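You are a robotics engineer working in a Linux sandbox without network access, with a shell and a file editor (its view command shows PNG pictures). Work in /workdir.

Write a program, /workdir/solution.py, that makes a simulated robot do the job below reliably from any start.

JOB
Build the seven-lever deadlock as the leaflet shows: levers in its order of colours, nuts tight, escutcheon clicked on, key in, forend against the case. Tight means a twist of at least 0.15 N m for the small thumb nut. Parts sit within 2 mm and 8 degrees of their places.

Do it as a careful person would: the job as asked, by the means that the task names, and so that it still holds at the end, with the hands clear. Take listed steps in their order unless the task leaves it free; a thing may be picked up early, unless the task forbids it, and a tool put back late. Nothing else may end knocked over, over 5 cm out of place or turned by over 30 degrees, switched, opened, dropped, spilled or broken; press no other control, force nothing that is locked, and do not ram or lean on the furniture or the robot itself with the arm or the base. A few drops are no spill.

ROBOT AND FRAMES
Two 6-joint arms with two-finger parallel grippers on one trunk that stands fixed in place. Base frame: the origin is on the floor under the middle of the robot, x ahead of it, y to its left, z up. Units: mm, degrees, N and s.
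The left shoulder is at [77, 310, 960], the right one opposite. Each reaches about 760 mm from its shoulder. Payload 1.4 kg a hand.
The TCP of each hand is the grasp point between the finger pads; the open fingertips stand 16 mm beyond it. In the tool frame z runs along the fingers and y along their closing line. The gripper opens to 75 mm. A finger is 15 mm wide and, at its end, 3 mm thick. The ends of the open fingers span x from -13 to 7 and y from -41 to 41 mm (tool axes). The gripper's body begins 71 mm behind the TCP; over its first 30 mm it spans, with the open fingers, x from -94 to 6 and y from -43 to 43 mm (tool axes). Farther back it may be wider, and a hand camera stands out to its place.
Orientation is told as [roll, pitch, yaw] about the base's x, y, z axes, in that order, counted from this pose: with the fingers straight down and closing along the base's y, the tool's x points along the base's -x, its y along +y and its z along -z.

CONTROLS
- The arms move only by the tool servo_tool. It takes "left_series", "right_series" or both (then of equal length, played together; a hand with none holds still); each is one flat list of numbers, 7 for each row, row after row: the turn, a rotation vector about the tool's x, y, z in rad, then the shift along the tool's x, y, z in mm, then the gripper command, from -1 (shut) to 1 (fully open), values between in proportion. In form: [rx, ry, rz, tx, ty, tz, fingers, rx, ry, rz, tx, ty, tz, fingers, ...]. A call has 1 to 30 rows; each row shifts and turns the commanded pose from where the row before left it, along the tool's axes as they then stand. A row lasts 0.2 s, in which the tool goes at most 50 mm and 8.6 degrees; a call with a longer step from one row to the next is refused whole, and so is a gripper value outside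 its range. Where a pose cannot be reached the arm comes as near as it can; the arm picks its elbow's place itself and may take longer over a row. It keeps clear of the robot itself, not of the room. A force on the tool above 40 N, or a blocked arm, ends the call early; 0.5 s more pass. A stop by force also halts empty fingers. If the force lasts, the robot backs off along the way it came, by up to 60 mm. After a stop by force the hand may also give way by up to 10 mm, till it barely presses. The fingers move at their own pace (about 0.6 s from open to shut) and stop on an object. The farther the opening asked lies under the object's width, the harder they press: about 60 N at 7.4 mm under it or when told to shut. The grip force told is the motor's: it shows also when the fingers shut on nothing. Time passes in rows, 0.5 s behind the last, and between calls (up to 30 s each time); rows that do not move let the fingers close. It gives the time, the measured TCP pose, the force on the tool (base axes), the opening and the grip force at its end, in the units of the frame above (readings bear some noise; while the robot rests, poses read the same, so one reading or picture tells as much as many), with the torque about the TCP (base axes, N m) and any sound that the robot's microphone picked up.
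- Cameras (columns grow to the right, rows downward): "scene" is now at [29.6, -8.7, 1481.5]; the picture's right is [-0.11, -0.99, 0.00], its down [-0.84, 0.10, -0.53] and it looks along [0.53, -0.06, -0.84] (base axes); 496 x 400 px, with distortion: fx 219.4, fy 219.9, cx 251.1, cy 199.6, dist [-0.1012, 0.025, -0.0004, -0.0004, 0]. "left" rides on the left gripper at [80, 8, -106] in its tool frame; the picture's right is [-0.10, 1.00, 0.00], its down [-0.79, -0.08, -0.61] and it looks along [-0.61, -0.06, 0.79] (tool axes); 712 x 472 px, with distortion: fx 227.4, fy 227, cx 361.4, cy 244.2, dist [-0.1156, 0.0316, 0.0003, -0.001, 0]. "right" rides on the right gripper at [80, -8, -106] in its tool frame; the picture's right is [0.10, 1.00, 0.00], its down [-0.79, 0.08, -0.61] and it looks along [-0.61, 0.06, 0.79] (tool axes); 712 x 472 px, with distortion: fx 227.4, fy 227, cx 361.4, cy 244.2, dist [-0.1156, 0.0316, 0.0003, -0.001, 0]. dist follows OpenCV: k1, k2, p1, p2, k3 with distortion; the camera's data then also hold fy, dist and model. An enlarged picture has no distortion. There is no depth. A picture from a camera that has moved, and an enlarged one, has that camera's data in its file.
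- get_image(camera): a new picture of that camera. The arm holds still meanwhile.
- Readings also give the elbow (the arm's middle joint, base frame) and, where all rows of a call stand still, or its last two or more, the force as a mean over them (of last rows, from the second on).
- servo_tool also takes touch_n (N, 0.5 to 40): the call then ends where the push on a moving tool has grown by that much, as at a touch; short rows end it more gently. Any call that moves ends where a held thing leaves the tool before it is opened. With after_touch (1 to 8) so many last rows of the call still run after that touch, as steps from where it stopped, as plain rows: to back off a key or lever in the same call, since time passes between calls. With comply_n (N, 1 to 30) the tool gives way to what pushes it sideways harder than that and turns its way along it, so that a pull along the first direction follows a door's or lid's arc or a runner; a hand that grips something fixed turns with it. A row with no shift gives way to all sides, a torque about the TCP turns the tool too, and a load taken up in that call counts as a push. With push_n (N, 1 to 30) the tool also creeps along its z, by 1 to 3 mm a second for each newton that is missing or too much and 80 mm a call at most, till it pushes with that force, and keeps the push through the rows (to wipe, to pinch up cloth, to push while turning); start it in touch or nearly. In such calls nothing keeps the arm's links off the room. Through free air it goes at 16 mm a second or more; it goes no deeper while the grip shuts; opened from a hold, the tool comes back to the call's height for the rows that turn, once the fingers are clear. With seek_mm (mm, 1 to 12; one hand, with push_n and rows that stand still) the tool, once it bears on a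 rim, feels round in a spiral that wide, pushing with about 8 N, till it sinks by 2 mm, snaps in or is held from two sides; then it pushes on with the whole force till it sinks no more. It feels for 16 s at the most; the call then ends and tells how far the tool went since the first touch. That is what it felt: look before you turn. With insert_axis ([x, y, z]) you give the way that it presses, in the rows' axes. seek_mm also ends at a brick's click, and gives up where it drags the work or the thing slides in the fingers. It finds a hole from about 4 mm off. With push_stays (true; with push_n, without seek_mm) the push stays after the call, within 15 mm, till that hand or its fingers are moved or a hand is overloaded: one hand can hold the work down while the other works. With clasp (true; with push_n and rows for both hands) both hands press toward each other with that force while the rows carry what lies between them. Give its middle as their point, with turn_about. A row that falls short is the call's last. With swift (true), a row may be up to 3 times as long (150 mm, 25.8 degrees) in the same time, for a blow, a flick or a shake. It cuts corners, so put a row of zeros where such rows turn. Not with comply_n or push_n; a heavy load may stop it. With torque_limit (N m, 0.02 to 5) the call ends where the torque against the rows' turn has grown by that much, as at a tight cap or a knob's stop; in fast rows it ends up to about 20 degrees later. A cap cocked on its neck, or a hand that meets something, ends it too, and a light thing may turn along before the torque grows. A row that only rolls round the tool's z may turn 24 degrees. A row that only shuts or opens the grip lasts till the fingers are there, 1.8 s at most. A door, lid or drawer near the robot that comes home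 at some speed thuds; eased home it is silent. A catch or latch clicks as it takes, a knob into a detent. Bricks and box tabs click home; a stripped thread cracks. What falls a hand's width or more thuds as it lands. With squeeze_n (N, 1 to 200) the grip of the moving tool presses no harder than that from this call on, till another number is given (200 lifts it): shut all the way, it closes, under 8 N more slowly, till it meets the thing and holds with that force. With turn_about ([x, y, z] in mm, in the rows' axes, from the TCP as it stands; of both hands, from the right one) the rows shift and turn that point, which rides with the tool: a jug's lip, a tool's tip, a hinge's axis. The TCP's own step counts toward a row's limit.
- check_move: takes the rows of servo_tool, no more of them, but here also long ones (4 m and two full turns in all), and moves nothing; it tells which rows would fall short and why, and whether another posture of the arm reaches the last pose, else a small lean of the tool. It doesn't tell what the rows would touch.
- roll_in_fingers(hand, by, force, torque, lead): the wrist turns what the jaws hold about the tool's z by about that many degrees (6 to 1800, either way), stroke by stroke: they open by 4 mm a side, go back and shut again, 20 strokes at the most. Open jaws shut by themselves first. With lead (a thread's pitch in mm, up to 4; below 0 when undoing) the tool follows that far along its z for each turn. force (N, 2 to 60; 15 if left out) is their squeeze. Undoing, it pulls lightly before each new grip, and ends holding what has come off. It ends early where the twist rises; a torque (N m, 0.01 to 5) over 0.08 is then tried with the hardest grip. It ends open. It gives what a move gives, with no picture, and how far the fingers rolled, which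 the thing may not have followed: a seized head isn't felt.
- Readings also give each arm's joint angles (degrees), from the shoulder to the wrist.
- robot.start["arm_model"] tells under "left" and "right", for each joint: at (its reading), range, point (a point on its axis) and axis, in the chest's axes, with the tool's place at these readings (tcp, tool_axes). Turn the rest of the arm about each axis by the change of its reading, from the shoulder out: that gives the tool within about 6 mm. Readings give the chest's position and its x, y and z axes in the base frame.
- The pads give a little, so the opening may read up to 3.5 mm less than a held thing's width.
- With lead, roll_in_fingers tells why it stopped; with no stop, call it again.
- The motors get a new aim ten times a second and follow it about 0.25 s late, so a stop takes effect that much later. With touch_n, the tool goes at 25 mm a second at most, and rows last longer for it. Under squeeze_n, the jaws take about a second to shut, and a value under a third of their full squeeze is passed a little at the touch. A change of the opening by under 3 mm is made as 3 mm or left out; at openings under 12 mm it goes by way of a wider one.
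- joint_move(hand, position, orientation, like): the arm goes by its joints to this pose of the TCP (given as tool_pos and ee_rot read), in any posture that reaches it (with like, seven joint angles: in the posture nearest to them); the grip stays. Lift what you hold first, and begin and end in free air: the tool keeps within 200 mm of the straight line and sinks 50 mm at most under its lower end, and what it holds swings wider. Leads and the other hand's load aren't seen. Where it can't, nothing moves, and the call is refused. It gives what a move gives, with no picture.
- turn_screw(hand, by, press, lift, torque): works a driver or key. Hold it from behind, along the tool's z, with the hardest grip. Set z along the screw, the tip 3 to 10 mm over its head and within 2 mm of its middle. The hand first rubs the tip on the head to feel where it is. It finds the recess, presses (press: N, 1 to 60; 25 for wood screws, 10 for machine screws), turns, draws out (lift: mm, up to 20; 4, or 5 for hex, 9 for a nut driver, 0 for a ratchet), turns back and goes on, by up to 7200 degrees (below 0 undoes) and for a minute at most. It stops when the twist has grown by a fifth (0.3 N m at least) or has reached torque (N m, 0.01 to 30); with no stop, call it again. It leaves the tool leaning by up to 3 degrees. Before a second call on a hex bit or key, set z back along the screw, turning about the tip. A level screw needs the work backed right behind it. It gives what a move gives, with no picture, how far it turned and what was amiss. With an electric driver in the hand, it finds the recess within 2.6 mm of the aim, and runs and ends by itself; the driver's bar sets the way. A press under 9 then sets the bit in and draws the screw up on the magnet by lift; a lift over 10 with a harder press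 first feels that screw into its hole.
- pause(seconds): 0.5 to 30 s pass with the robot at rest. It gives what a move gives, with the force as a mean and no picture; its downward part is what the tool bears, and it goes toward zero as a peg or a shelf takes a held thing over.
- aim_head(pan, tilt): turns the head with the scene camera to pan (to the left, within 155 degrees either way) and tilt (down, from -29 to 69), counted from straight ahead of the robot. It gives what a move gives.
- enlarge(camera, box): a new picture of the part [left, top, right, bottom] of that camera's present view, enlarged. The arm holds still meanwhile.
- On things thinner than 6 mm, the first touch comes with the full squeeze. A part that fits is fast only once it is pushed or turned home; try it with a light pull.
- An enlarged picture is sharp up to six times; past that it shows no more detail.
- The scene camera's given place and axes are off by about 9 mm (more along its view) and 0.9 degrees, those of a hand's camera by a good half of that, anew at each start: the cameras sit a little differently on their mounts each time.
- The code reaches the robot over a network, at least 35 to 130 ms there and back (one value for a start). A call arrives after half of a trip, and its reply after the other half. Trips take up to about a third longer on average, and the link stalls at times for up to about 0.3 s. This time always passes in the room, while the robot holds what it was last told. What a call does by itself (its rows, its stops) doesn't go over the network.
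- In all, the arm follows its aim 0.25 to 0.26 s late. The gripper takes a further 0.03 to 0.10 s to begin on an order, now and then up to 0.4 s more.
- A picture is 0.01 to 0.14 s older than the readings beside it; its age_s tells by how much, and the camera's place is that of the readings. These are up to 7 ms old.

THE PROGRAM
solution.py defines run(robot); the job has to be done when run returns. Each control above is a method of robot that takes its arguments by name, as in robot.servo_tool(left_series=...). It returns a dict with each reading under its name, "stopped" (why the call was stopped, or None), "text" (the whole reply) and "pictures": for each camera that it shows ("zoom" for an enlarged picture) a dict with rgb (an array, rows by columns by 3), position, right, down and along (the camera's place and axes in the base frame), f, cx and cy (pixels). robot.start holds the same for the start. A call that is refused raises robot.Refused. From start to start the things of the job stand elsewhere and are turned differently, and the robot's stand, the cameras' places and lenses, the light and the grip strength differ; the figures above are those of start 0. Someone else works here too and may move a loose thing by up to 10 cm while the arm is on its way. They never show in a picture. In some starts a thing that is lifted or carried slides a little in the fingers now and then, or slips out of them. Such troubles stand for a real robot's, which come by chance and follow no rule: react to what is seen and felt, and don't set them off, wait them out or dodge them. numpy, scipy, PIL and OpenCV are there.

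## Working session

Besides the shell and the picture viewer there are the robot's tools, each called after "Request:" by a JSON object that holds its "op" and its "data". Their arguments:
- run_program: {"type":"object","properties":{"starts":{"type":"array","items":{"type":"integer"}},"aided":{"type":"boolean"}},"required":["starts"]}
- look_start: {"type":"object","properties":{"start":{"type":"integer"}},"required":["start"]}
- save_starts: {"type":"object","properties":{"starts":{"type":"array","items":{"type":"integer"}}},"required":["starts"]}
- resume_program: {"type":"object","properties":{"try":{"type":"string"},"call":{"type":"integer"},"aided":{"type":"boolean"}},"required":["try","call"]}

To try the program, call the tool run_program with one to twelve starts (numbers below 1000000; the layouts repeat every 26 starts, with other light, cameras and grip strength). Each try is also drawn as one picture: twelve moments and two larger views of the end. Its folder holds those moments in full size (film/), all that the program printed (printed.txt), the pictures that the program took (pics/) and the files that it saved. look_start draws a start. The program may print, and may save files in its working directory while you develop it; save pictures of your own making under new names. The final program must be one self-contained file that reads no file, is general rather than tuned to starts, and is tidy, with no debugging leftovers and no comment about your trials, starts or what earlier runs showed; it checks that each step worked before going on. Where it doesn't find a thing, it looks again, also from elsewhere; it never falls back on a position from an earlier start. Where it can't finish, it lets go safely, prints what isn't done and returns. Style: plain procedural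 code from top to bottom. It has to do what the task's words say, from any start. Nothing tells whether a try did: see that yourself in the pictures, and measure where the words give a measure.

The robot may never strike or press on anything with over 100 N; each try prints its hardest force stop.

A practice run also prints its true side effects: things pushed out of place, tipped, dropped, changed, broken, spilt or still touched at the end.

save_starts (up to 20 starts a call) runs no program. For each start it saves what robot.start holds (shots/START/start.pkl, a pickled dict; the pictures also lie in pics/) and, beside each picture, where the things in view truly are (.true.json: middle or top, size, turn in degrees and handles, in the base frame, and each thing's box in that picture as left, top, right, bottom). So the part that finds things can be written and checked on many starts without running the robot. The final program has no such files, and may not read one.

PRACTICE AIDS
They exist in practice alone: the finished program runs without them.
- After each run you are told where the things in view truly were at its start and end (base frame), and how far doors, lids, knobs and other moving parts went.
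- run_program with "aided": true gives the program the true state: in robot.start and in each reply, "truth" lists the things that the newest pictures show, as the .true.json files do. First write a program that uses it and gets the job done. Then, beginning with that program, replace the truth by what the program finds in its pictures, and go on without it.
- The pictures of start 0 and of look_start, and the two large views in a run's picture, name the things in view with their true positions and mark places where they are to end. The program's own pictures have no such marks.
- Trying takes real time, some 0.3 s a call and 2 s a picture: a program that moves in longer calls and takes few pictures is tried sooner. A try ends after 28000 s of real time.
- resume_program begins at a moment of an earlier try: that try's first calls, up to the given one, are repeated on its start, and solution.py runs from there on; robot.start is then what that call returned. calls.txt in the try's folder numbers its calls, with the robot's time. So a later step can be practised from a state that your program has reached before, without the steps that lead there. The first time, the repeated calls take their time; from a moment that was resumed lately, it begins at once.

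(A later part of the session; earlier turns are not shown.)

```bash
cd /workdir/dev; cat look.py
```

```text
from scipy.optimize import least_squares, linear_sum_assignment
from plan import *

# ---------------------------------------------------------------- finding things
# A thing has a kind, a pose, a shape, and a stand (a shape in its frame) while it rests on one.
TOP = flat(500, -10, TABLE)
TOP_HALF = (330, 570)
FINGER_REACH = 1.3    # mm by which the fingers reach beyond their fitted outline
ON_EDGE = ("key", "forend")    # parts that stand on edge, and show only that edge to the hand that holds them
TILTS = [(0, 0), (0, -15), (0, 15), (0, -30), (0, 30), (-22, 0), (22, 0), *product((-20, 20), repeat=2)]    # of a part that leans on something
KIT = {"case": 1, "key": 1, "forend": 1, "cover": 1, "slide": 1, "lever": 7, "guide": 1, "escutcheon": 1, "nut": 2}


def stitch(pics, f):
    """Joins enlarged pictures of one camera into one."""
    low = np.min([-np.array([p["cx"], p["cy"]]) / p["f"] for p in pics], 0) * f
    high = np.max([(np.array(p["rgb"].shape[1::-1]) - (p["cx"], p["cy"])) / p["f"] for p in pics], 0) * f
    size = tuple(int(n) for n in high - low)
    total, weight = np.zeros((*size[::-1], 3), np.float32), np.zeros(size[::-1], np.float32)
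    for p in pics:
        k = f / p["f"]
        M = np.array([[k, 0, -k * p["cx"] - low[0]], [0, k, -k * p["cy"] - low[1]]])
        fade = np.outer(*[np.minimum(np.arange(n), np.arange(n)[::-1]).clip(0, 20) for n in p["rgb"].shape[:2]])
        fade = cv2.warpAffine(fade.astype(np.float32), M, size) + 1e-4
        total += fade[..., None] * cv2.warpAffine(p["rgb"], M, size, flags=cv2.INTER_CUBIC, borderMode=cv2.BORDER_REPLICATE)
        weight += fade
    return {**pics[0], "rgb": (total / weight[..., None]).round().astype(np.uint8), "f": f, "cx": -low[0], "cy": -low[1]}


def top_view():
    """The whole work top in one sharp view from the scene camera."""
    lens = S.lenses["scene"]
    rim = apply(TOP, [(x * TOP_HALF[0], y * TOP_HALF[1], z) for x in (-1, 1) for y in (-1, 0, 1) for z in (0, 40)])
    uv = np.clip(lens_pixels("scene", apply(inv(S.head), rim)), 0, lens["size"])
    tile = lens["size"] * max(lens["f"] / 1250, 1 / 6)
    low, high = uv.min(0), uv.max(0) - tile
    xs, ys = (np.linspace(a, b, int(np.ceil((b - a) / t / 0.92)) + 1) for a, b, t in zip(low, high, tile))
    pics = [enlarge("scene", np.array([x, y]), np.array([x, y]) + tile) for y in ys for x in xs]
    return {**make_view(stitch(pics, 1300.0)), "pose": S.head, "name": "scene"}


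def lay_flat(C, thing, T, z):
    """The level pose at height z that shows to the camera at C as T (camera frame) does."""
    W = C @ T
    mid = corners(looks(thing), np.eye(4)).mean(0) * (thing.kind != "leaflet")
    origin, seen = C[:3, 3], apply(W, mid)
    level = pose(R=W[:3, :3]) if thing.kind == "leaflet" else flat(yaw=yaw_of(W))
    return shifted(level, origin + (seen - origin) * (z + mid[2] - origin[2]) / (seen[2] - origin[2]) - apply(level, mid))


def face_colour(view, T, spots):
    """The median log colour at spots of a face with pose T (camera frame)."""
    uv = np.clip(np.round(pixels(view, apply(T, spots))).astype(int), 0, view["size"] - 1)
    return np.log(np.median(view["rgb"][uv[:, 1], uv[:, 0]], 0) + 8.0)


def lever_colour(view, lever):
    """A lever's colour in a view of the scene camera, from the part of it that the robot does not hide."""
    spots = np.array([(x, y, LEVER) for x in (-18, -15, -12, -8, -4, 0, 24, 27) for y in (-5, -2, 2, 5)])
    C = inv(view["pose"])
    shown = ~hidden(apply(C, apply(lever.pose, spots) - (6, 0, 0)), apply(C, ROBOT["quads"]))
    return face_colour(view, C @ lever.pose, spots[shown] if shown.any() else spots[:4])


def colour_gaps(some, others):
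    d = np.array(some)[:, None] - np.array(others)
    light = d.mean(2, keepdims=True)
    return ((d - light) ** 2).sum(2) + 0.2 * light[..., 0] ** 2


def overlap(a, b):
    """Whether two things would take the same room on the top."""
    hulls = [cv2.convexHull(corners(t.shape, t.pose)[:, :2].astype(np.float32)) for t in (a, b)]
    return cv2.intersectConvexConvex(*hulls)[0] > 0.25 * min(cv2.contourArea(h) for h in hulls)


def sightings(view, kind, centre, half, count):
    """Things of a kind that may lie in the view as they were laid out, within half of centre, each with its score."""
    C = inv(view["pose"])
    height, stand = STANDS.get(kind, (0.0, None))
    yaw, turn = (0, 0) if kind == "nut" else (-90, 30) if kind == "case" else (-90, 90) if stand and kind != "lever" else (0, 180)
    found = []
    for guess in scan(view, placed(MARKS[kind], flat(yaw=yaw)), C @ flat(*centre[:2], TABLE + height), half, turn, count=count):
        thing = SimpleNamespace(kind=kind, shape=SHAPES[kind], stand=stand, built=kind == "case", sure=False, perched=False, missed=[])
        shape = stand if kind == "cover" else looks(thing)
        thing.seen, thing.score = search(view, shape, guess @ flat(yaw=yaw), 4, 0, (0.7, 0.7, 3, 5, 5, 6), apply(C, ROBOT["quads"]), 1)
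        thing.pose = thing.home = lay_flat(view["pose"], thing, thing.seen, TABLE + height)
        found.append(thing)
    return found


def pick_out(view, found, count, known):
    """The best of the sightings that are neither hidden by known things nor in their place."""
    chosen = []
    for thing in sorted(found, key=lambda t: -t.score):
        if len(chosen) == count or thing.score < 0.5:
            break
        middle = apply(thing.seen, corners(thing.shape, np.eye(4)).mean(0, keepdims=True))
        behind = thing.kind != "case" and hidden(middle, screens(view, known + chosen))[0]
        if not behind and not any(overlap(thing, other) for other in known + chosen if other.kind != "leaflet"):
            chosen.append(thing)
    return chosen


def screens(view, things):
    """The faces of the things, of the empty stands, of the robot and of the hands that are out, in the view's frame."""
    quads = [shape["quads"] for shape in (ROBOT, *S.stands)] + [apply(t.pose, looks(t)["quads"]) for t in things]
    quads += [apply(hand(side), fingers(S.now[side + "_opening"])["quads"]) for side in (S.working, S.watching) if side]
    if S.working not in (view["name"], None):
        quads.append(apply(hand(S.working), BODY["quads"]))
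    return apply(inv(view["pose"]), np.concatenate(quads))


def survey():
    """Finds the leaflet, the case and all parts."""
    view = top_view()
    for kind, count in KIT.items():
        found = sightings(view, kind, TOP[:3, 3], TOP_HALF, 10 + 3 * count)
        S.things += pick_out(view, found, count, S.things)
    return view


def find_sheet(view):
    """The pose (camera frame) and score of the bright four-cornered sheet that has the leaflet's panels."""
    grey = cv2.GaussianBlur(view["rgb"].min(2), (0, 0), 0.7)
    K = np.array([[view["f"], 0, view["c"][0]], [0, view["f"], view["c"][1]], [0, 0, 1]])
    fits = [(np.eye(4), 0.0)]
    for level in range(60, 250, 8):
        for contour in cv2.findContours(np.uint8(grey > level), cv2.RETR_EXTERNAL, cv2.CHAIN_APPROX_SIMPLE)[0]:
            hull = cv2.convexHull(contour, clockwise=True)
            quad = cv2.approxPolyDP(hull, 0.02 * cv2.arcLength(hull, True), True)[:, 0].astype(float)
            if len(quad) == 4 and cv2.contourArea(hull) > 0.04 * view["f"] ** 2:
                quad = np.roll(quad, -np.argmax(quad[:, 1] - quad[:, 0]), 0)
                _, turn, shift = cv2.solvePnP(np.c_[SHEET, np.zeros(4)], quad, K, None, flags=cv2.SOLVEPNP_SQPNP)
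                T = pose(shift.ravel(), rot(np.degrees(turn.ravel())))
                fits.append(refine(view, SHAPES["leaflet"], T, T, (5, 5, 5, 20, 20, 30), reaches=(3, 2, 1.5, 1)))
    return max(fits, key=lambda fit: fit[1])


def read_leaflet():
    """Finds the leaflet, and gives the colours that it shows for the seven levers, first to last."""
    region = [(x, y, z) for x in (450, 1050) for y in (-480, 480) for z in (TABLE, TABLE + 320)]
    for least in (0.3, 0.5):
        view = look("scene", np.array(region))
        T, score = find_sheet(view)
        if score < least:
            return None
        region = corners(SHAPES["leaflet"], view["pose"] @ T, 25)
    leaflet = SimpleNamespace(kind="leaflet", shape=SHAPES["leaflet"], stand=None, built=False, seen=T)
    leaflet.pose = lay_flat(view["pose"], leaflet, T, TABLE)
    S.things.append(leaflet)
    lever = np.array([(32.5 + k, 51.5 - 0.33 * k + d, 0) for k in range(-4, 3) for d in (-1, 0, 1)])
    return [face_colour(view, T, lever + (PANEL_X + PANEL_W * (k % 6), PANEL_Y + PANEL_H * (2 - k // 6), 0)) for k in range(2, 9)]


def find_fingers(side):
    """Finds where the hand's camera sits, from its picture of the fingers."""
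    arm = S.arms[side]
    poses = []
    for opening in (75, 45):
        shape = fingers(set_jaws(side, opening))
        view = look(side, apply(hand(side), [(x, y, z) for x in (-35, 15) for y in (-58, 58) for z in (-25, 25)]))
        fits = [search(view, shape, inv(arm.mount) @ flat(z=z), 9, 0, (0.4, 0.4, 0.4, 4, 4, 4)) for z in (-5, 0, 5)]
        poses.append(max(fits, key=lambda fit: fit[1]))
    if min(score for _, score in poses) < 0.4:
        return False
    arm.mount = flat(z=-FINGER_REACH) @ inv(blend(poses[0][0], poses[1][0], 0.5))
    return True


def viewpoints(side, point, maps, distance=100.0):
    """Joint angles at which the hand's camera has the point in view from well above."""
    found = []
    for yaw in range(-120, 121, 20):
        for lean in (0, -20, -40):
            T = tool_pose(point, yaw, lean) @ flat(-15 + 0.7 * lean, 0, -distance)
            q = inverse(side, T)
            if joint_room(q) > 8 and hand_room(maps, T, 75, "wide") > 35:
                found.append(q)
    return found


def look_round(point, radius):
    """A hand camera's view of the top within radius of the point, or None where no hand can have one."""
    maps = height_maps()
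    for distance in (1.2 * radius, 1.2 * radius + 60, 1.2 * radius + 120):
        aim = np.array([np.clip(point[0], 250, 700), point[1], TABLE + 20])
        options = [(side, q) for side in SIGN for q in viewpoints(side, aim, maps, distance)]
        if options:
            cameras = [(forward(side, q) @ S.arms[side].mount)[:3, 3] for side, q in options]
            costs = [np.linalg.norm(C[:2] - (max(point[0], 230), point[1])) + 60 * (side != S.working) for C, (side, _) in zip(cameras, options)]
            side, q = options[int(np.argmin(costs))]
            S.arms[side].opening = 75.0
            travel(side, forward(side, q), 25)
            return look(side, corners(block(-radius, radius, -radius, radius, 0, 30), flat(*point[:2], TABLE)))
    return None


def adjust(sights, mounts, head):
    """Fits the joints' offsets, the cameras' poses and the landmarks' places to all sights of the landmarks."""
    marks = list({id(thing): thing for _, _, thing, _ in sights}.values())
    start = [t.pose for t in marks]

    def unpack(x):
        for k, (side, arm) in enumerate(S.arms.items()):
            arm.offset = arm.usual = x[9 * k:9 * k + 6]
            arm.mount = pose(R=rot(x[9 * k + 6:9 * k + 9])) @ mounts[side]
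        S.head = head @ pose(x[21:24], rot(x[18:21]))
        for thing, T, (dx, dy, yaw) in zip(marks, start, x[24:].reshape(-1, 3)):
            thing.pose = T @ flat(dx, dy, 0, yaw)

    def errors(x):
        unpack(x)
        out = [x[:24] / np.r_[np.tile([0.7] + [1.5] * 5 + [0.4] * 3, 2), [0.6] * 3, 5, 5, 9]]
        for name, q, thing, seen in sights:
            C = S.head if name == "scene" else forward(name, q + S.arms[name].offset) @ S.arms[name].mount
            a, b = (corners(looks(thing), T) for T in (seen, inv(C) @ thing.pose))
            miss = (a[:, :2] / a[:, 2:] - b[:, :2] / b[:, 2:]) * a[:, 2].mean() / 1.5
            out.append(miss.ravel() / (1 + (miss ** 2).mean() / 4) ** 0.25)
        return np.concatenate(out)

    fit = least_squares(errors, np.zeros(24 + 3 * len(marks)), method="lm")
    return errors(fit.x)


def calibration_tour(side):
    """Things to look at with a hand, each with the joint angles for it: the case from three sides, and parts far apart."""
    case, maps, tour = of_kind("case")[0], height_maps(), []
    options = viewpoints(side, apply(case.pose, (0, 0, 40)), maps)
    for _ in range(min(3, len(options))):
        tour.append((case, max(options, key=lambda q: min([np.linalg.norm(q - seen) for _, seen in tour], default=-abs(q[5])))))
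    parts = [(t, viewpoints(side, t.pose[:3, 3], maps)) for t in of_kind("lever", "key", "slide") if t.pose[1, 3] * SIGN[side] > -100]
    parts = [(t, min(options, key=lambda q: abs(q[5]))) for t, options in parts if options]
    for _ in range(min(2, len(parts))):
        tour.append(max(parts, key=lambda part: min([gap(part[0].pose, t.pose)[0] for t, _ in tour], default=0)))
    return tour


def match(shot):
    """The pose (camera frame) in which a shot's thing shows, or None."""
    side, thing = shot.side, shot.thing
    C = inv(forward(side, shot.q + S.arms[side].offset) @ S.arms[side].mount)
    tilts = [(0, 0, 0)] + [(a, b, 0) for a in (-4, 4) for b in (-4, 4)] * (thing.kind == "case")
    for tilt in tilts:
        for z in (0, -14, 14, -28, 28)[:5 if thing.kind == "case" else 3]:
            guess = C @ thing.pose @ pose((0, 0, z), rot(tilt))
            seen, score = search(shot.view, looks(thing), guess, 26 if thing.kind == "lever" else 50, 8, (3, 3, 3, 8, 8, 10), shot.hide, 2)
            if score > 0.52:
                return seen
    return None


def calibrate():
    """Looks at the case and some parts with each hand, to learn where the hands and the scene camera truly are."""
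    case = of_kind("case")[0]
    mounts, head = {side: arm.mount for side, arm in S.arms.items()}, S.head
    sights, unmatched = [("scene", None, case, case.seen)], []

    def add_sight(shot):
        seen = match(shot)
        note("sight", shot.side, shot.thing, seen is not None)
        if seen is not None:
            sights.extend([("scene", None, shot.thing, shot.thing.seen)] * (shot.thing is not case) + [(shot.side, shot.q, shot.thing, seen)])
            adjust(sights, mounts, head)
            for thing in S.things:
                if not any(thing is sight[2] for sight in sights):
                    thing.pose = lay_flat(S.head, thing, thing.seen, thing.pose[2, 3])
        return seen is not None

    for side in S.arms:
        for thing, q in calibration_tour(side):
            travel(side, forward(side, q), 35)
            view = look(side, corners(looks(thing), thing.pose, (45, 45, 0)))
            shot = SimpleNamespace(side=side, q=read_joints(side), thing=thing, view=view, hide=screens(view, []))
            if not add_sight(shot):
                unmatched.append(shot)
    for shot in unmatched:
        add_sight(shot)
    for side in S.arms:
        if sum(name == side for name, *_ in sights) < 2:
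            raise Stuck(f"the {side} hand's camera does not find the case")


def near(point, without=None):
    return [t for t in S.things if t is not without and t is not S.held and np.linalg.norm(t.pose[:2, 3] - point[:2]) < 170]


def place_hand(side, T):
    """Takes it that the hand truly is at T."""
    S.arms[side].offset = inverse(side, T) - read_joints(side)


def least_score(thing):
    """The share of a thing's outline that has to be found: less for the clear cover and the shiny key."""
    return 0.38 if thing.kind in ("cover", "key") else 0.45


def locate(side, thing):
    """Measures a loose thing's pose with a hand's camera; False where it is not there."""
    rest, sway = rest_of(thing), 5 if thing.perched else 0.5
    shape, L, spread = placed(looks(thing), rest), thing.pose @ inv(rest), (sway, sway, 4, 6, 6, 3)
    halves = (0, 180) if not thing.sure and thing.kind in ("guide", "escutcheon", "forend", "cover", "key") else (0,)
    for radius, turn, heights in ((9, 10, (0,)), (24, 20, (-7, 0, 7))):
        view = look(side, corners(shape, L, (radius + 3, radius + 3, 0)))
        C, hide = inv(view["pose"]), screens(view, near(L[:3, 3], thing))
        turn *= thing.kind != "nut" or abs(rest[2, 2]) < 0.5
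        fits = [max((search(view, shape, C @ L @ flat(z=z, yaw=yaw), radius, turn, spread, hide) for z in heights), key=lambda fit: fit[1])
                for yaw in halves]
        T, score = fits[int(fits[-1][1] > fits[0][1] + 0.1 * (thing.stand is not None))]
        note("locate", thing, [f[1] for f in fits], inv(L) @ view["pose"] @ T)
        if score > least_score(thing):
            break
    else:
        return False
    if thing.kind == "lever" and not thing.sure:
        shapes = [lever_shape(cut) for cut in range(len(BELLIES))]
        (T, _), thing.shape = max(((refine(view, s, T, T, spread, hide, (2.5, 1.5, 1)), s) for s in shapes), key=lambda fit: fit[0][1])
    W = view["pose"] @ T
    if thing.perched:
        error = np.clip(headroom(height_maps(thing)["tight"], apply(W @ rest, surface(thing.shape["quads"], 2.0))), -2, 2)
    else:
        W, error = flat(*W[:3, 3], yaw_of(W)), W[2, 3] - L[2, 3]
    place_hand(side, shifted(hand(side), (0, 0, -error)))
    thing.pose, thing.sure = shifted(W, (0, 0, -error)) @ rest, True
    return True


def search_views(last):
    """Views in which to look for a lost thing, each with the middle and half size of what it shows."""
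    if last is not None:
        yield look_round(last, 90), last, 80
        park()
        yield top_view(), TOP[:3, 3], TOP_HALF
    spots = [np.array([x, y, TABLE]) for x in (230, 400, 570, 720) for y in range(-425, 426, 170)]
    for spot in spots if last is None else sorted(spots, key=lambda spot: np.linalg.norm(spot - last)):
        yield look_round(spot, 110), spot, 100


def find_missing():
    """Looks with the hands for the parts that the scene camera does not show."""
    views = search_views(None)
    while missing := [kind for kind, count in KIT.items() if len(of_kind(kind)) < count]:
        view, centre, half = next(views, (None, None, None))
        if centre is None:
            raise Stuck(f"the {missing[0]} is nowhere to be seen")
        for kind in missing if view else ():
            S.things += pick_out(view, sightings(view, kind, centre, half, 10), KIT[kind] - len(of_kind(kind)), S.things)


def lying_fits(view, thing, centre, half, tilts, guesses=()):
    """The poses in which a loose part may lie within half of centre, on the top or on something else, the likeliest first."""
    C, top, own = inv(view["pose"]), height_maps(thing)["tight"], surface(thing.shape["quads"], 3.0)
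    hide, twins = screens(view, []), [t for t in of_kind(thing.kind) if t is not thing]
    around = centre + np.mgrid[-1:1:41j, -1:1:41j, 0:1].reshape(3, -1).T * np.r_[np.ones(2) * half + 30, 0]
    highest = min(centre[2] - headroom(top, around), TABLE + RIM + COVER)

    def is_twin(W):
        return any(np.linalg.norm((W - t.pose)[:2, 3]) < 6 and (t.kind == "nut" or abs(W[:3, 0] @ t.pose[:3, 0]) > 0.995) for t in twins)

    def fit(W, rest):
        perched = headroom(top, apply(W, own) * (1, 1, 0)) < -TABLE - 1
        shape, L, sway = placed(looks(thing), rest), C @ W @ inv(rest), 12 if perched else 1
        T, score = refine(view, shape, L, L, (sway, sway, 5, 5, 5, 6), hide)
        W, shown = view["pose"] @ T @ rest, len(outline(view, shape, T, hide)[0])
        possible = abs(headroom(top, apply(W, own))) < 8 and (perched or tilt_of(view["pose"] @ T) < 6)
        if possible and score > least_score(thing) and shown > 0.5 * len(outline(view, shape, T, margin=-1e4)[0]) and not is_twin(W):
            fits.append(SimpleNamespace(pose=W, score=score, perched=perched, worth=(score - 0.2) * np.sqrt(shown * T[2, 3] / view["f"])))

    fits = []
    for W in guesses:
        fit(W, rest_of(SimpleNamespace(kind=thing.kind, pose=W)))
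    for rest, tilt in product(RESTS[thing.kind][thing.kind == "key":None if thing.sure or thing.kind != "lever" else 1], tilts):
        Q = pose(R=rot((*tilt, 0))) @ rest
        for height in np.arange(TABLE + 8 * any(tilt), highest + 8, 20 if any(tilt) else 17):
            poses = [view["pose"] @ T @ Q for T in scan(view, placed(looks(thing), Q), C @ flat(*centre[:2], height), half, 180, count=12)]
            for W in [W for W in poses if abs(headroom(top, apply(W, own))) < 14 and not is_twin(W)][:3]:
                fit(W, rest)
    return sorted(fits, key=lambda found: -found.worth)


def look_closely(thing, T, other_eye):
    """A close view of a part that may lie at T, from another side than other_eye; None where no hand can have one."""
    maps, spots, options = height_maps(), apply(T, surface(thing.shape["quads"], 5.0)), []
    middle = middle_of(thing, T)
    quads = np.concatenate([shape["quads"] for shape in (ROBOT, *S.stands, *[placed(looks(t), t.pose) for t in near(middle, thing)])])
    for side, distance in product(SIGN, (55, 90)):
        for q in viewpoints(side, middle, maps, distance):
            C = forward(side, q) @ S.arms[side].mount
            P = apply(inv(C), spots)
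            P = P[~hidden(P, apply(inv(C), quads))]
            if len(P) > 3 and trunk_cost(side, forward(side, q), 75) < np.inf:
                a, b = (v / np.linalg.norm(v) for v in (C[:3, 3] - middle, other_eye - middle))
                area = cv2.contourArea(cv2.convexHull(np.float32(P[:, :2] / P[:, 2:])))
                options.append((area * min(0.3 + np.linalg.norm(a - b), 0.8) * (1 + (side == S.working)), side, q))
    if not options:
        return None
    _, side, q = max(options, key=lambda option: option[0])
    S.arms[side].opening = 75.0
    travel(side, forward(side, q), 25)
    return look(side, corners(thing.shape, T, 16))


def confirm(thing, T, first_eye):
    """Looks closely whether a lost part lies at about T, and takes its pose where it does."""
    thing.pose, last = T, thing.pose
    view = look_closely(thing, T, first_eye)
    fits = lying_fits(view, thing, middle_of(thing), 20, TILTS[:1], [T]) if view else []
    if fits and fits[0].perched:
        fits = lying_fits(view, thing, middle_of(thing), 20, TILTS[1:], [fits[0].pose])
    note("confirm", thing, T, [(f.score, f.worth, f.pose) for f in fits[:2]])
    if not fits or fits[0].score < least_score(thing) + 0.06:
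        thing.pose = last
        return False
    thing.pose, thing.perched, thing.missed = fits[0].pose, fits[0].perched, []
    if not thing.perched:
        L = thing.pose @ inv(rest_of(thing))
        thing.pose = flat(*L[:2, 3], TABLE, yaw_of(L)) @ rest_of(thing)
    return True


def find_again(thing):
    """Looks for a part that is not where it was: round that place, on the whole top, then everywhere from close by."""
    last, tried = middle_of(thing), []
    if thing.stand is not None:
        S.stands.append(placed(thing.stand, thing.pose))
        thing.home, thing.stand = thing.pose, None
    for view, centre, half in search_views(last):
        for tilts, least in ((TILTS[:1], least_score(thing) + 0.1), (TILTS, 0)) if view else ():
            fits = lying_fits(view, thing, centre, half, tilts, [thing.home])
            note("lying", thing, [(f.score, f.worth, f.pose) for f in fits[:3]])
            for _ in range(2):
                fits = [f for f in fits if f.score > least and all(np.linalg.norm(middle_of(thing, f.pose) - p) > 12 for p in tried)]
                if fits:
                    if confirm(thing, fits[0].pose, view["pose"][:3, 3]):
                        note("found again", thing, thing.pose, thing.perched)
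                        return
                    tried.append(middle_of(thing, fits[0].pose))
    raise Stuck(f"the {thing.kind} is nowhere to be seen")


def held_pose():
    return hand(S.working) @ S.in_hand


def lock_shape():
    """The case with all that is built into it and shows, in the case's frame."""
    frame = inv(of_kind("case")[0].pose)
    return join(*[placed(t.shape, frame @ t.pose) for t in S.things if t.built and t.kind != "cover"])


def look_at_lock(side):
    """Finds where the hand truly is from a picture of the lock; gives the view, or None where the lock does not show."""
    case = of_kind("case")[0]
    points = corners(SHAPES["case"], case.pose, (4, -8, 0))
    if S.held:
        points = np.vstack([points, corners(S.held.shape, held_pose(), 6)])
    view = look(side, points)
    hide = screens(view, [t for t in near(case.pose[:3, 3]) if not t.built])
    if S.held:
        hide = np.concatenate([hide, apply(inv(view["pose"]) @ held_pose(), looks(S.held)["quads"])])
    guess, shape, spread = inv(view["pose"]) @ case.pose, lock_shape(), (0.3, 0.3, 0.6, 4, 4, 3)
    T, score = max(refine(view, shape, guess, guess, spread, hide), search(view, shape, guess, 6, 0, spread, hide, 1), key=lambda fit: fit[1])
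    for z in (0, -9, 9):
        if score < 0.42:
            T, score = max((T, score), search(view, shape, guess @ flat(z=z), 22, 3, (1.5, 1.5, 2, 6, 6, 6), hide), key=lambda fit: fit[1])
    note("lock", score, inv(guess) @ T)
    if score < 0.36:
        return None
    view["pose"] = case.pose @ inv(T)
    place_hand(side, view["pose"] @ inv(S.arms[side].mount))
    return view


def find_in_hand(views):
    """Measures how the held part sits in the fingers, where it may have slid; False where it does not show well enough."""
    guess, shape, H = held_pose(), looks(S.held), hand(S.working)
    sights = [(view, inv(view["pose"]), screens(view, near(H[:3, 3]))) for view in views]
    turns = S.held.kind != "nut"
    spread = (1.5, 1.5, 1.5 if turns else 0.01, 2, 2, 2)

    def best(starts):
        return max((refine_in(sights, shape, P, P, spread) for P in starts), key=lambda fit: fit[1], default=(guess, 0.0))

    def scanned(P, radius, turn, count):
        view, C, hide = sights[0]
        return [] if S.held.kind in ON_EDGE else [view["pose"] @ T for T in scan(view, shape, C @ P, radius, turn * turns, hide, count)]

    T, score = best([guess])
    slid = [shifted(guess, 4 * H[:3, :3] @ (np.cos(a), 0, np.sin(a))) for a in np.arange(8) * np.pi / 4]
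    other = best(slid + scanned(guess, 4, 4, 2))
    T, score = other if other[1] > score + 0.03 else (T, score)
    if score < (0.3 if S.held.kind == "cover" else 0.5):
        tilted = [H @ pose((0, 0, 12 + z), rot((0, tilt, 0))) @ flat(z=-12) @ S.in_hand for tilt in range(-21, 22, 7) for z in (-3, 0, 3)]
        other = best([Q for P in tilted for Q in scanned(P, 7, 6, 1) or [P]])
        T, score = other if other[1] > score + 0.1 else (T, score)
    note("in hand", S.held, score, inv(guess) @ T)
    if score > 0.33:
        S.in_hand = inv(H) @ T
    return score > 0.33
```

```bash
cd /workdir/dev; cat plan.py grasp.py
```

```text
from act import *

# ---------------------------------------------------------------- room for the hands
CELL = 0.5
MAP_LOW, MAP_SIZE = np.array([0.0, -750.0]), np.array([2000, 3000])
PARK = {"left": tool_pose((250, 470, 980)), "right": tool_pose((250, -470, 980))}


def surface(quads, step):
    """Points spread over faces."""
    points = []
    for a, b, c, d in quads:
        n, m = (int(max(np.linalg.norm(p), np.linalg.norm(q)) / step) + 2 for p, q in ((b - a, c - d), (d - a, c - b)))
        u, v = (g.reshape(-1, 1) for g in np.meshgrid(np.linspace(0, 1, n), np.linspace(0, 1, m)))
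        points.append((a + u * (b - a)) * (1 - v) + (d + u * (c - d)) * v)
    return np.unique(np.concatenate(points).round(1), axis=0)


FINGER_POINTS = surface(SHAPES["finger"]["quads"], 2.0)
FINGER_POINTS[:, 0] -= np.clip(-3 - FINGER_POINTS[:, 0] / 2, 0, 2)
HAND_CAMERA = placed(block(-21, 21, -32, 32, -23, 0), pose((80, 0, -106), rot((0, -37.5, 0))))
BODY = join(block(-94, 6, -43, 43, -101, -71), block(-94, 6, -50, 50, -250, -101), block(6, 75, -32, 32, -135, -100), HAND_CAMERA)
BODY_POINTS = surface(BODY["quads"], 12.0)


def of_kind(*kinds):
    return [thing for thing in S.things if thing.kind in kinds]


def looks(thing):
    """The thing with its stand as a camera sees it: the cover hides nothing."""
    shape = {**thing.shape, "quads": thing.shape["quads"][:0]} if thing.kind == "cover" else thing.shape
    return shape if thing.stand is None else join(shape, thing.stand)


def rest_of(thing):
    """The rest that is nearest to how a part lies."""
    return max(RESTS[thing.kind], key=lambda rest: rest[2, :3] @ thing.pose[2, :3])


def middle_of(thing, T=None):
    return corners(thing.shape, thing.pose if T is None else T).mean(0)


def maps_of(shapes):
    """The heights of shapes over the top, in tenths of a mm: as they are, and widened by 2.5 and 10 mm."""
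    quads = np.concatenate([shape["quads"] for shape in shapes])
    quads = quads[np.cross(quads[:, 2] - quads[:, 0], quads[:, 3] - quads[:, 1])[:, 2] > 1e-3]
    for _ in range(8):
        steep = np.abs(quads[:, [0, 3], 2] - quads[:, [1, 2], 2]).max(1) > 1.5
        a, b, c, d = quads[steep].transpose(1, 0, 2)
        halves = [np.stack([a, (a + b) / 2, (c + d) / 2, d], 1), np.stack([(a + b) / 2, b, c, (c + d) / 2], 1)]
        quads = np.roll(np.concatenate([quads[~steep], *halves]), 1, 1)
    top = np.zeros(MAP_SIZE[::-1], np.uint16)
    for quad in quads[np.argsort(quads[..., 2].max(1))]:
        cv2.fillConvexPoly(top, np.int32((quad[:, :2] - MAP_LOW) / CELL * 8), max(10 * (quad[:, 2].max() - TABLE), 0), shift=3)
    disc = cv2.getStructuringElement(cv2.MORPH_ELLIPSE, (11, 11))
    return {"tight": top, "near": cv2.dilate(top, disc), "wide": cv2.dilate(top, np.ones((41, 41), np.uint8))}


def height_maps(without=None):
    """The heights of all that stands on the top."""
    shapes = [ROBOT, *S.stands, *[placed(t.stand, t.pose) for t in S.things if t.stand is not None]]
    shapes += [placed(t.shape, t.pose) for t in S.things if t is not without and t is not S.held]
    return maps_of(shapes + [placed(GUIDE_ROOM, t.pose) for t in of_kind("guide") if t.built])


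def headroom(top, points):
    """How far the points could be lowered before one of them meets something."""
    i = np.clip(np.round((points[:, :2] - MAP_LOW) / CELL).astype(int), 0, MAP_SIZE - 1)
    return (points[:, 2] - TABLE - top[i[:, 1], i[:, 0]] / 10).min()


def hand_room(maps, T, opening, margin):
    """How far the hand could be lowered from T before it meets something."""
    finger = FINGER_POINTS + (0, opening / 2, 0)
    both = apply(T, np.concatenate([finger, finger * (1, -1, 1)]))
    return min(headroom(maps[margin], both), headroom(maps["wide"], apply(T, BODY_POINTS)) - 5)


def reach_cost(side, poses):
    """What speaks against the arm's posture at these poses: joints near their ends, and a straight elbow."""
    q = np.array([inverse(side, T) for T in poses])
    room = min(joint_room(q), joint_room(q - S.arms[side].usual))
    return np.inf if room < 4 else 0.4 * max(13 - room, 0) + 0.1 * max(54 - q[:, 2].min(), 0)


def trunk_cost(side, T, opening):
    """What speaks against the hand being at T, where the robot, going by its own readings, keeps it off the trunk."""
    own = forward(side, inverse(side, T) - S.arms[side].usual)
    outer = [(x, y * (opening / 2 + 23), -48) for x in (-66, 6.5) for y in (-1, 1)] + [(x, y, -71) for x in (-100, 6) for y in (-52, 52)]
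    room = apply(own, outer)[:, 0].min() - TRUNK_X
    return np.inf if room < 5 else 0.2 * max(20 - room, 0)


def way_over(side, start, T, margin):
    """Joint angles from start to T that clear everything on the top by the margin; a held part is kept as low as that allows."""
    maps, opening = height_maps(), max(S.arms[side].opening, S.now[side + "_opening"])
    laden = S.held is not None and side == S.working
    load = apply(S.in_hand, surface(S.held.shape["quads"], 8.0)) if laden else np.zeros((1, 3))
    for height in TABLE + np.arange(20, 320, 15):
        A, B = (shifted(P, (0, 0, max(height - P[2, 3], 0))) for P in (start, T))
        a, b = (np.clip(inverse(side, P), Q_LOW + 4, Q_HIGH - 4) for P in (A, B))
        mm, degrees = gap(A, B)
        shares = np.r_[0, eased(2 * int(max(mm / (18 if laden else 24), degrees / 4.5, abs(b - a).max() / 5)) + 4)]
        poses = np.array([forward(side, a + s * (b - a)) for s in shares])
        room = np.array([min(hand_room(maps, P, opening, "wide"), headroom(maps["wide"], apply(P, load))) - margin for P in poses])
        if room.min() > 0:
            break
    if laden:
        room[[0, -1]] = np.minimum(room[[0, -1]], ((A - start)[2, 3], (B - T)[2, 3]))
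        apart = np.linalg.norm(poses[:, None, :2, 3] - poses[:, :2, 3], axis=2)
        poses[:, 2, 3] -= (room.clip(0) + 0.8 * (apart - 15).clip(0)).min(1)
    up, down = (line(side, P, Q, 14) if gap(P, Q)[0] > 1 else [] for P, Q in ((start, poses[0]), (poses[-1], T)))
    return up + [inverse(side, P) for P in poses[2::2]] + down


def go_over(side, T, margin):
    """Takes the hand, and what it holds, over everything to T."""
    arm = S.arms[side]
    arm.offset = arm.usual
    for _ in range(3):
        if arm.lost:
            arm.lost = False
            glide(side, line(side, hand(side), shifted(hand(side), (0, 0, 15)), 8))
            anchor(side)
        if glide(side, way_over(side, hand(side), T, margin)):
            return
    raise Stuck(f"the {side} arm is stopped on its way")


def travel(side, T, margin=12.0):
    """Takes a hand to T to work there; the other one makes room first."""
    for other in {S.watching, S.working if S.working != side else None} - {None}:
        go_over(other, PARK[other], 25)
    S.working, S.watching = side, None
    go_over(side, T, margin)


def park():
    if S.working:
        travel(S.working, PARK[S.working], 25)
    S.working = None
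from look import *

# ---------------------------------------------------------------- choosing a grip and picking up
# For each kind: where the fingers go (x, y, height of their tips), the axis that they close along, the width there, and a cost.
GRIPS = {
    "guide": [(0, 0, 12, "x", 16, 0), (0, 0, 12, "y", 18, 0)],
    "slide": [(-5.5, 0, 11, "x", 4.9, 0), (-5.5, 0, 11, "y", 4.9, 2), (47, 0, 3, "y", 25.6, 1)],
    "lever": [(0, -2.5, -2, "x", 62, 0), (-8, 0, -2, "y", 24, 2), (23, 0, -2, "y", 24, 4), (-11, 0, 0.4, "y", 24, 3)],
    "cover": [(0, 0, -1.5, "y", 58, 0), (-15, 0, -1.5, "y", 58, 1), (15, 0, -1.5, "y", 58, 1)],
    "nut": [(0, 0, 3, "round", 20.5, 0)],
    "escutcheon": [(0, 0, 6.5, "x", 21.6, 0), (0, 0, 6.5, "y", 26.6, 1)],
    "key": [(0, 0, 52, "x", 3.7, 0)],
    "forend": [(0, y, 24, "x", 4, abs(y) / 20) for y in (-36, -28, -20, 34)],
}
# For a part that lies turned over: the point that the pads close on, the axis that they close along, and the width there.
SITES = {
    "guide": [((0, 0, 11), 0, 16), ((0, 0, 11), 1, 18)],
    "slide": [((-5.5, 0, 17), 0, 4.9), ((38, 0, 6.6), 2, 13.3)],
    "lever": [((23, 0, 1.3), 1, 24), ((-11, 0, 1.3), 1, 24), ((0, -2.5, 1.3), 0, 62)],
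    "cover": [((x, 0, 2), 1, 58) for x in (-25, 0, 25)],
    "nut": [((0, 0, 7), 0, 20.5), ((0, 0, 7), 1, 20.5)],
    "escutcheon": [((0, 0, 8), 0, 21.6), ((0, 0, 8), 1, 26.6)],
    "key": [((0, 0, 29), 1, 5.5), ((0, 0, 59), 1, 25.6), ((0, 0, 57), 0, 3.7)],
    "forend": [((0, -23.75, 13.75), 1, 40.5), ((0, 33.75, 13.75), 1, 20.5), ((0, -10, 17), 2, 34)],
}
CLOSING = {"x": (90, -90), "y": (0, 180), "round": range(0, 360, 20)}
TIP_CORNERS = np.array([(-12.9, 0, 7), (-5.6, 0, 15.2), (-3, 0, 16), (5, 0, 16), (6.2, 0, 15.2)])
DROP = {"lever": 9.0, "cover": 4.0, "slide": 3.0, "nut": 8.0, "key": 23.0}    # how far above its seat a part may be let go
TIPPING = {"lever": 78, "cover": 78, "key": 70, "forend": 2}    # from how many degrees off a rest a part still falls into it, if not 12
SHORT = {"forend": 7.0}    # how far short of its seat a part is let go, to be pushed home
LEANS = (0, -10, -17, -24, -31, -38, -45, -52, 12, 24, 31, 38)
SQUEEZE = 40.0
HOVER = 35.0
BACK_OFF = 18.0


def grip_pose(yaw, lean, x, y, tip):
    """The tool's pose that has the pads on the upright line through x, y and the lowest fingertips at the height tip."""
    G = tool_pose((0, 0, 0), yaw, lean) @ flat(-0.4, 0, -10)
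    return shifted(G, (x, y, tip - apply(G, TIP_CORNERS)[:, 2].min()))


def lean_cost(lean):
    return 0.04 * abs(lean) + 0.01 * max(abs(lean) - 20, 0) ** 2


def sites_of(thing, rest):
    """Where a part that lies in that rest can be held, as in GRIPS."""
    if rest[2, 2] == 1:
        return GRIPS[thing.kind]
    return [(*apply(rest, point) - (0, 0, 7.5), "xy"[int(abs(rest[1, axis]) > 0.5)], width, 2 * k)
            for k, (point, axis, width) in enumerate(SITES[thing.kind]) if abs(rest[2, axis]) < 0.1]


def grips_of(thing, rest, z, fine=False):
    """The ways to hold a part that lies in that rest at height z: the tool's pose in its frame before and after the pads square it up."""
    upright, grips = rest[2, 2] == 1, []
    twists = (0, -12, 12, -22, 22, -32, 32) if fine and (not upright or thing.kind in ("guide", "slide", "escutcheon", "nut")) else (0,)
    leans = range(-56, 44, 3) if fine else LEANS if upright else (0, -20, 20, -35, -47, 35, 41)
    own = None if upright else maps_of([placed(thing.shape, TOP @ rest)])
    for x, y, tip, axis, width, cost in sites_of(thing, rest):
        tips = {max(tip, TABLE + 0.4 - z)} if z < TABLE + 0.1 or not thing.perched else {max(tip, -2), max(tip, 0.6)}
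        for low, yaw, lean in product(tips, CLOSING[axis], leans):
            held = grip_pose(yaw, lean, x, y, low)
            if upright or hand_room(own, TOP @ held, width + 1.5, "tight") > 0:
                grips += [SimpleNamespace(pose=inv(rest) @ grip_pose(yaw + twist, lean, x, y, low), held=inv(rest) @ held, width=width,
                                          cost=cost + 2 * (low > min(tips)) + lean_cost(lean) * (1 if upright else 0.3) + 0.2 * abs(twist),
                                          grounded=0 < low < 0.5, seats=upright or thing.kind == "key") for twist in twists]
    return grips


def camera_rise(T):
    """How much higher than the fingers at T the hand's camera is."""
    return T[2, :3] @ (80, 0, -106)


def hover_over(T):
    """The pose above T from which the hand's camera looks well down on what lies there."""
    return shifted(T, (0, 0, max(HOVER, 95 - camera_rise(T))))


def openings(grip, T, maps):
    """The openings with which the fingers have room round a part, each with a cost."""
    for spare, cost in ((18, 0), (12, 1), (9, 3), (26, 1)):
        if min(hand_room(maps[0], T, min(grip.width + spare, 75), "near"), hand_room(maps[1], T, grip.width, "tight")) > 0.2:
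            yield cost, min(grip.width + spare, 75)


def pick_cost(side, grip, P, maps):
    """What speaks against taking a thing at P with that grip, and the opening for it."""
    T = P @ grip.pose
    cost = reach_cost(side, (T, hover_over(T)))
    for more, opening in openings(grip, T, maps) if cost < np.inf else ():
        if trunk_cost(side, T, opening) < np.inf:
            return cost + more + trunk_cost(side, T, opening), opening
    return np.inf, 0


def way_in(thing):
    """The direction from a part's seat to where it comes free."""
    return thing.seat[:3, 0 if thing.kind == "forend" else 2]


def release_height(maps, T, width):
    """How far above its seat a part has to be let go for the fingers to have room."""
    return max(-min(hand_room(maps, T, width + spare, "tight") for spare in (0, 3)), 0)


def seat_cost(side, grip, thing, maps):
    """What speaks against seating a thing with that grip, and the seat, turned as is best where it is round."""
    best = (np.inf, thing.seat)
    for yaw in () if not grip.seats else CLOSING["round"] if thing.kind == "nut" else (0,):
        seat = thing.seat @ flat(yaw=yaw)
        T, entry = (shifted(seat @ grip.held, way_in(thing) * d) for d in (SHORT.get(thing.kind, 0), thing.clear + 4))
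        cost = reach_cost(side, (T, entry, shifted(entry, (0, 0, 15)))) + max(-camera_rise(T), 0)
        if cost < best[0] and camera_rise(T) > -9:
            drop = release_height(maps, T, grip.width)
            tight = max(-hand_room(maps, T, grip.width + 3, "near") - drop, 0)
            if drop < DROP.get(thing.kind, 0.5):
                best = min(best, (cost + 0.8 * drop + 0.1 * min(tight, 20), seat), key=lambda option: option[0])
    return best


def free_spots(thing, top):
    """Places among the kit's things where the bare top has room for a part and a hand, those near the lock and the part first."""
    size = np.linalg.norm(np.ptp(corners(thing.shape, np.eye(4)), axis=0)) / 2
    room = cv2.distanceTransform(np.uint8(top[::4, ::4] == 0), cv2.DIST_L2, 3) * 4 * CELL
    spots = [np.array(p) for p in product(range(240, 620, 30), range(-420, 421, 30)) if cv2.pointPolygonTest(S.ground, p, True) > size / 2]
    spots = [p for p in spots if room[tuple(((p - MAP_LOW) / CELL / 4).astype(int)[::-1])] > size + 16]
    spots = sorted(spots, key=lambda p: np.linalg.norm(p - (370, thing.seat[1, 3])) + 0.5 * np.linalg.norm(p - thing.pose[:2, 3]))
    return [flat(*spot, TABLE, yaw) for spot in spots[:12] + spots[12::4] for yaw in range(0, 360, 15)]


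def lay_pose(thing, held, width, rest):
    """The pose on a level top, with the hand clear of it, from which a part that is held so settles into that rest; None where there is none."""
    own, axis = thing.shape["quads"].reshape(-1, 3), np.cross((rest @ held)[:3, 2], (0, 0, -1))
    tips = np.concatenate([TIP_CORNERS + (0, sign * (width / 2 + 7), 0) for sign in (-1, 1)])
    for angle in range(TIPPING.get(thing.kind, 12) + 1) if thing.kind != "key" or rest[2, 2] < 1 else ():
        P = pose(R=rot(angle * axis / (np.linalg.norm(axis) + 1e-6))) @ rest
        points = apply(P, own)
        P = shifted(P, -np.r_[points[:, :2].min(0) / 2 + points[:, :2].max(0) / 2, points[:, 2].min()])
        if apply(P @ held, BODY_POINTS)[:, 2].min() > 5 and apply(P @ held, tips)[:, 2].min() > (-3.5 if abs((P @ held)[2, 1]) < 0.3 else 0):
            return P
    return None


def lay_cost(side, T, opening, maps):
    """What speaks against laying the held thing down with the hand at T."""
    cost = reach_cost(side, (T, shifted(T @ flat(z=-BACK_OFF), (0, 0, 30))))
    if cost < np.inf and hand_room(maps, shifted(T, (0, 0, 4)), opening, "near") > 0:
        return cost + trunk_cost(side, T @ flat(z=-BACK_OFF), opening)
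    return np.inf


def onward_grips(thing, rest, maps):
    """Each hand's best grips on a part that lies in that rest on the top, by which it can be seated or turned nearer to upright."""
    alone = (maps_of([placed(thing.shape, TOP @ rest)]), maps_of([ROBOT]))
    grips = [grip for grip in grips_of(thing, rest, TABLE) if any(openings(grip, TOP @ rest @ grip.pose, alone))]
    better = [R for R in RESTS[thing.kind] if R[2, 2] > rest[2, 2] + 0.1]
    turns = [[15 * (2 - R[2, 2]) for R in better if lay_pose(thing, grip.held, grip.width, R) is not None] for grip in grips]
    options = []
    for side in SIGN:
        costs = [(grip.cost + min([seat_cost(side, grip, thing, maps)[0], *turn]), side, grip) for grip, turn in zip(grips, turns)]
        options += [option for option in sorted(costs, key=lambda option: option[0])[:6] if option[0] < np.inf]
    return options


def plan_by_spot(thing, picks, maps):
    """The best of the picks with a pose on the top from which another grip takes the part further; None where there is none."""
    spots, options, now = free_spots(thing, maps[1]["tight"]), [], rest_of(thing)
    for rest in RESTS[thing.kind]:
        gain = rest[2, 2] - now[2, 2]
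        lays = [(plan, lay_pose(thing, plan.grip.held, plan.grip.width, rest)) for plan in picks if gain > -0.1]
        lays = [(plan, P) for plan, P in lays if P is not None][:16]
        onward = onward_grips(thing, rest, maps[1]) if lays else []
        for L in spots if onward else ():
            after = min([cost + pick_cost(side, grip, L @ rest, maps)[0] for cost, side, grip in onward] + [35 if gain > 0.1 else np.inf])
            for plan, P in lays if after < np.inf else ():
                cost = after - 40 * gain + plan.here + lay_cost(plan.side, L @ P @ plan.grip.held, plan.opening, maps[1])
                if cost < np.inf:
                    options.append((cost, L @ P, plan))
                    break
    if not options:
        return None
    _, spot, plan = min(options, key=lambda option: option[0])
    plan.spot = spot
    return plan


def plan_for(thing, fine=False):
    """The best grip that takes the thing to its seat, or else to a spot on its way there; None where there is none."""
    maps, rest, picks = (height_maps(), height_maps(thing)), rest_of(thing), []
    for side in SIGN:
        for grip in grips_of(thing, rest, (thing.pose @ inv(rest))[2, 3], fine):
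            cost, opening = pick_cost(side, grip, thing.pose, maps)
            if cost < np.inf:
                cost += grip.cost + 4 * sum(side == other and gap(grip.pose, G)[1] < 20 for other, G in thing.missed)
                there, seat = seat_cost(side, grip, thing, maps[1])
                picks.append(SimpleNamespace(side=side, grip=grip, opening=opening, seat=seat, spot=None, here=cost, there=there))
    best = min(picks, key=lambda plan: plan.here + plan.there + (plan.side != S.working), default=None)
    if best and best.there == np.inf:
        best = plan_by_spot(thing, sorted(picks, key=lambda plan: plan.here), maps)
    return best if best or fine else plan_for(thing, True)


def way_out(side, thing):
    """The sideways shift after which the held thing can rise without catching on something taller."""
    maps = height_maps()
    own = apply(thing.pose, surface(thing.shape["quads"], 2.0))
    own[:, 2] = own[:, 2].max()
    if headroom(maps["near"], own) < 0:
        ring = [np.array([np.cos(a), np.sin(a), 0]) for a in np.arange(12) * np.pi / 6]
        for shift in (length * way for length in range(4, 30, 4) for way in ring):
            free = all(headroom(maps["near"], own + shift + 3 * way) > 0 for way in ring[::3])
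            if free and hand_room(maps, shifted(hand(side), shift + (0, 0, 3)), S.width, "near") > 0:
                return shift
    return np.zeros(3)


def pick(thing, plan):
    """Takes the thing as planned; False where it is not where the plan has it, or was not caught."""
    side, grip, expected = plan.side, plan.grip, thing.pose
    S.arms[side].opening = plan.opening
    travel(side, hover_over(thing.pose @ grip.pose))
    if thing.perched and np.linalg.norm((thing.pose - of_kind("case")[0].pose)[:2, 3]) < 80:
        look_at_lock(side)
    if not locate(side, thing):
        find_again(thing)
        return False
    mm, degrees = gap(expected, thing.pose)
    if mm > 6 or degrees > 8 or pick_cost(side, grip, thing.pose, (height_maps(), height_maps(thing)))[1] < plan.opening:
        if mm < 6 and degrees < 8:
            thing.missed.append((side, grip.pose))
        return False
    T = thing.pose @ grip.pose
    caught = move(side, shifted(T, (0, 0, 14)), within=2.0) and move(side, T, 3, within=1.3)
    if caught:
        if grip.grounded:
            glide(side, line(side, T, shifted(T, (0, 0, -5)), 2), free=False)
            place_hand(side, shifted(hand(side), (0, 0, apply(T, TIP_CORNERS)[:, 2].min() - 0.4 - apply(hand(side), TIP_CORNERS)[:, 2].min())))
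        note("at grip", inv(T) @ hand(side))
        S.in_hand = inv(hand(side)) @ T @ inv(grip.held)
        S.width = set_jaws(side, 0, SQUEEZE)
        note("gripped", S.width, grip.width)
        caught = max(grip.width - 4, 0.8) < S.width < grip.width + 3
    if not caught:
        thing.missed.append((side, grip.pose))
        set_jaws(side, plan.opening)
        move(side, hover_over(T))
        if len(thing.missed) % 2 == 0:
            find_again(thing)
        return False
    S.in_hand = shifted(S.in_hand, (0, (inv(grip.held) - S.in_hand)[1, 3], 0))
    if thing.stand is not None:
        S.stands.append(placed(thing.stand, thing.pose))
    S.held, thing.home, thing.stand = thing, thing.pose, None
    aside = way_out(side, thing)
    if aside.any():
        note("way out", aside)
        glide(side, line(side, shifted(hand(side), (0, 0, 3)), shifted(hand(side), aside + (0, 0, 3)), 2), free=False)
    move(side, shifted(hand(side), (0, 0, 30 if thing.kind == "key" else 16)), 4)
    if grip.seats and thing.kind not in ON_EDGE:
        find_in_hand([look(side, corners(thing.shape, held_pose(), 10))])
    return True


def let_go(side, maps, most_rise=0.0):
    """Takes the load off, rises till the fingers have room, opens them as far as there is room, and lifts the hand clear."""
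    start, width = hand(side), S.width + 1.0
    glide(side, [joints(side)] * 2, free=False)
    wanted, rise = min(-hand_room(maps, start, width + 3, "tight"), most_rise), 0.0
    for _ in range(4):
        short = wanted - (hand(side) - start)[2, 3]
        if wanted > 0.3 and short > 0.3:
            rise += short
            glide(side, line(side, hand(side), shifted(start, (0, 0, min(rise, wanted + 4))), 1), free=False)
    T, thing = hand(side), S.held
    thing.pose, S.held = T @ S.in_hand, None
    spare = max(s for s in (3, 5, 8, 12) if s == 3 or min(hand_room(maps, T, width + d + 1, "tight") for d in (s / 2, s)) > -0.3)
    note("let go", wanted, (T - start)[2, 3], spare)
    set_jaws(side, width - 0.4 + spare)
    if thing.kind in ON_EDGE and tilt_of(T) < 150:
        T = T @ flat(z=-BACK_OFF)
        move(side, T, 2)
    move(side, shifted(T, (0, 0, 30)), 4)


def set_down(side, spot=None):
    """Puts the held thing on the bare top, in the given pose or wherever there is room."""
    thing, maps = S.held, height_maps()
    if spot is None:
        lays = [P for P in (lay_pose(thing, inv(S.in_hand), S.width, rest) for rest in RESTS[thing.kind]) if P is not None]
        spots = [L @ lays[0] for L in free_spots(thing, maps["tight"])] if lays else []
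        spot = min(spots, key=lambda P: lay_cost(side, P @ inv(S.in_hand), S.width + 12, maps), default=thing.home)
    T = spot @ inv(S.in_hand)
    T = shifted(T, (0, 0, max(TABLE - apply(T, TIP_CORNERS)[:, 2].min(), 0)))
    travel(side, shifted(T, (0, 0, 15)))
    move(side, shifted(T, (0, 0, 8)), 2, within=1.5)
    glide(side, line(side, shifted(T, (0, 0, 8)), shifted(T, (0, 0, -4)), 2), free=False)
    note("set down", thing, inv(T) @ hand(side))
    place_hand(side, shifted(hand(side), (0, 0, (T - hand(side))[2, 3])))
    let_go(side, maps)
    L = thing.pose @ inv(rest_of(thing))
    if tilt_of(L) > 20:
        find_again(thing)
    else:
        thing.pose, thing.perched, thing.missed = flat(*L[:2, 3], TABLE, yaw_of(L)) @ rest_of(thing), False, []
```

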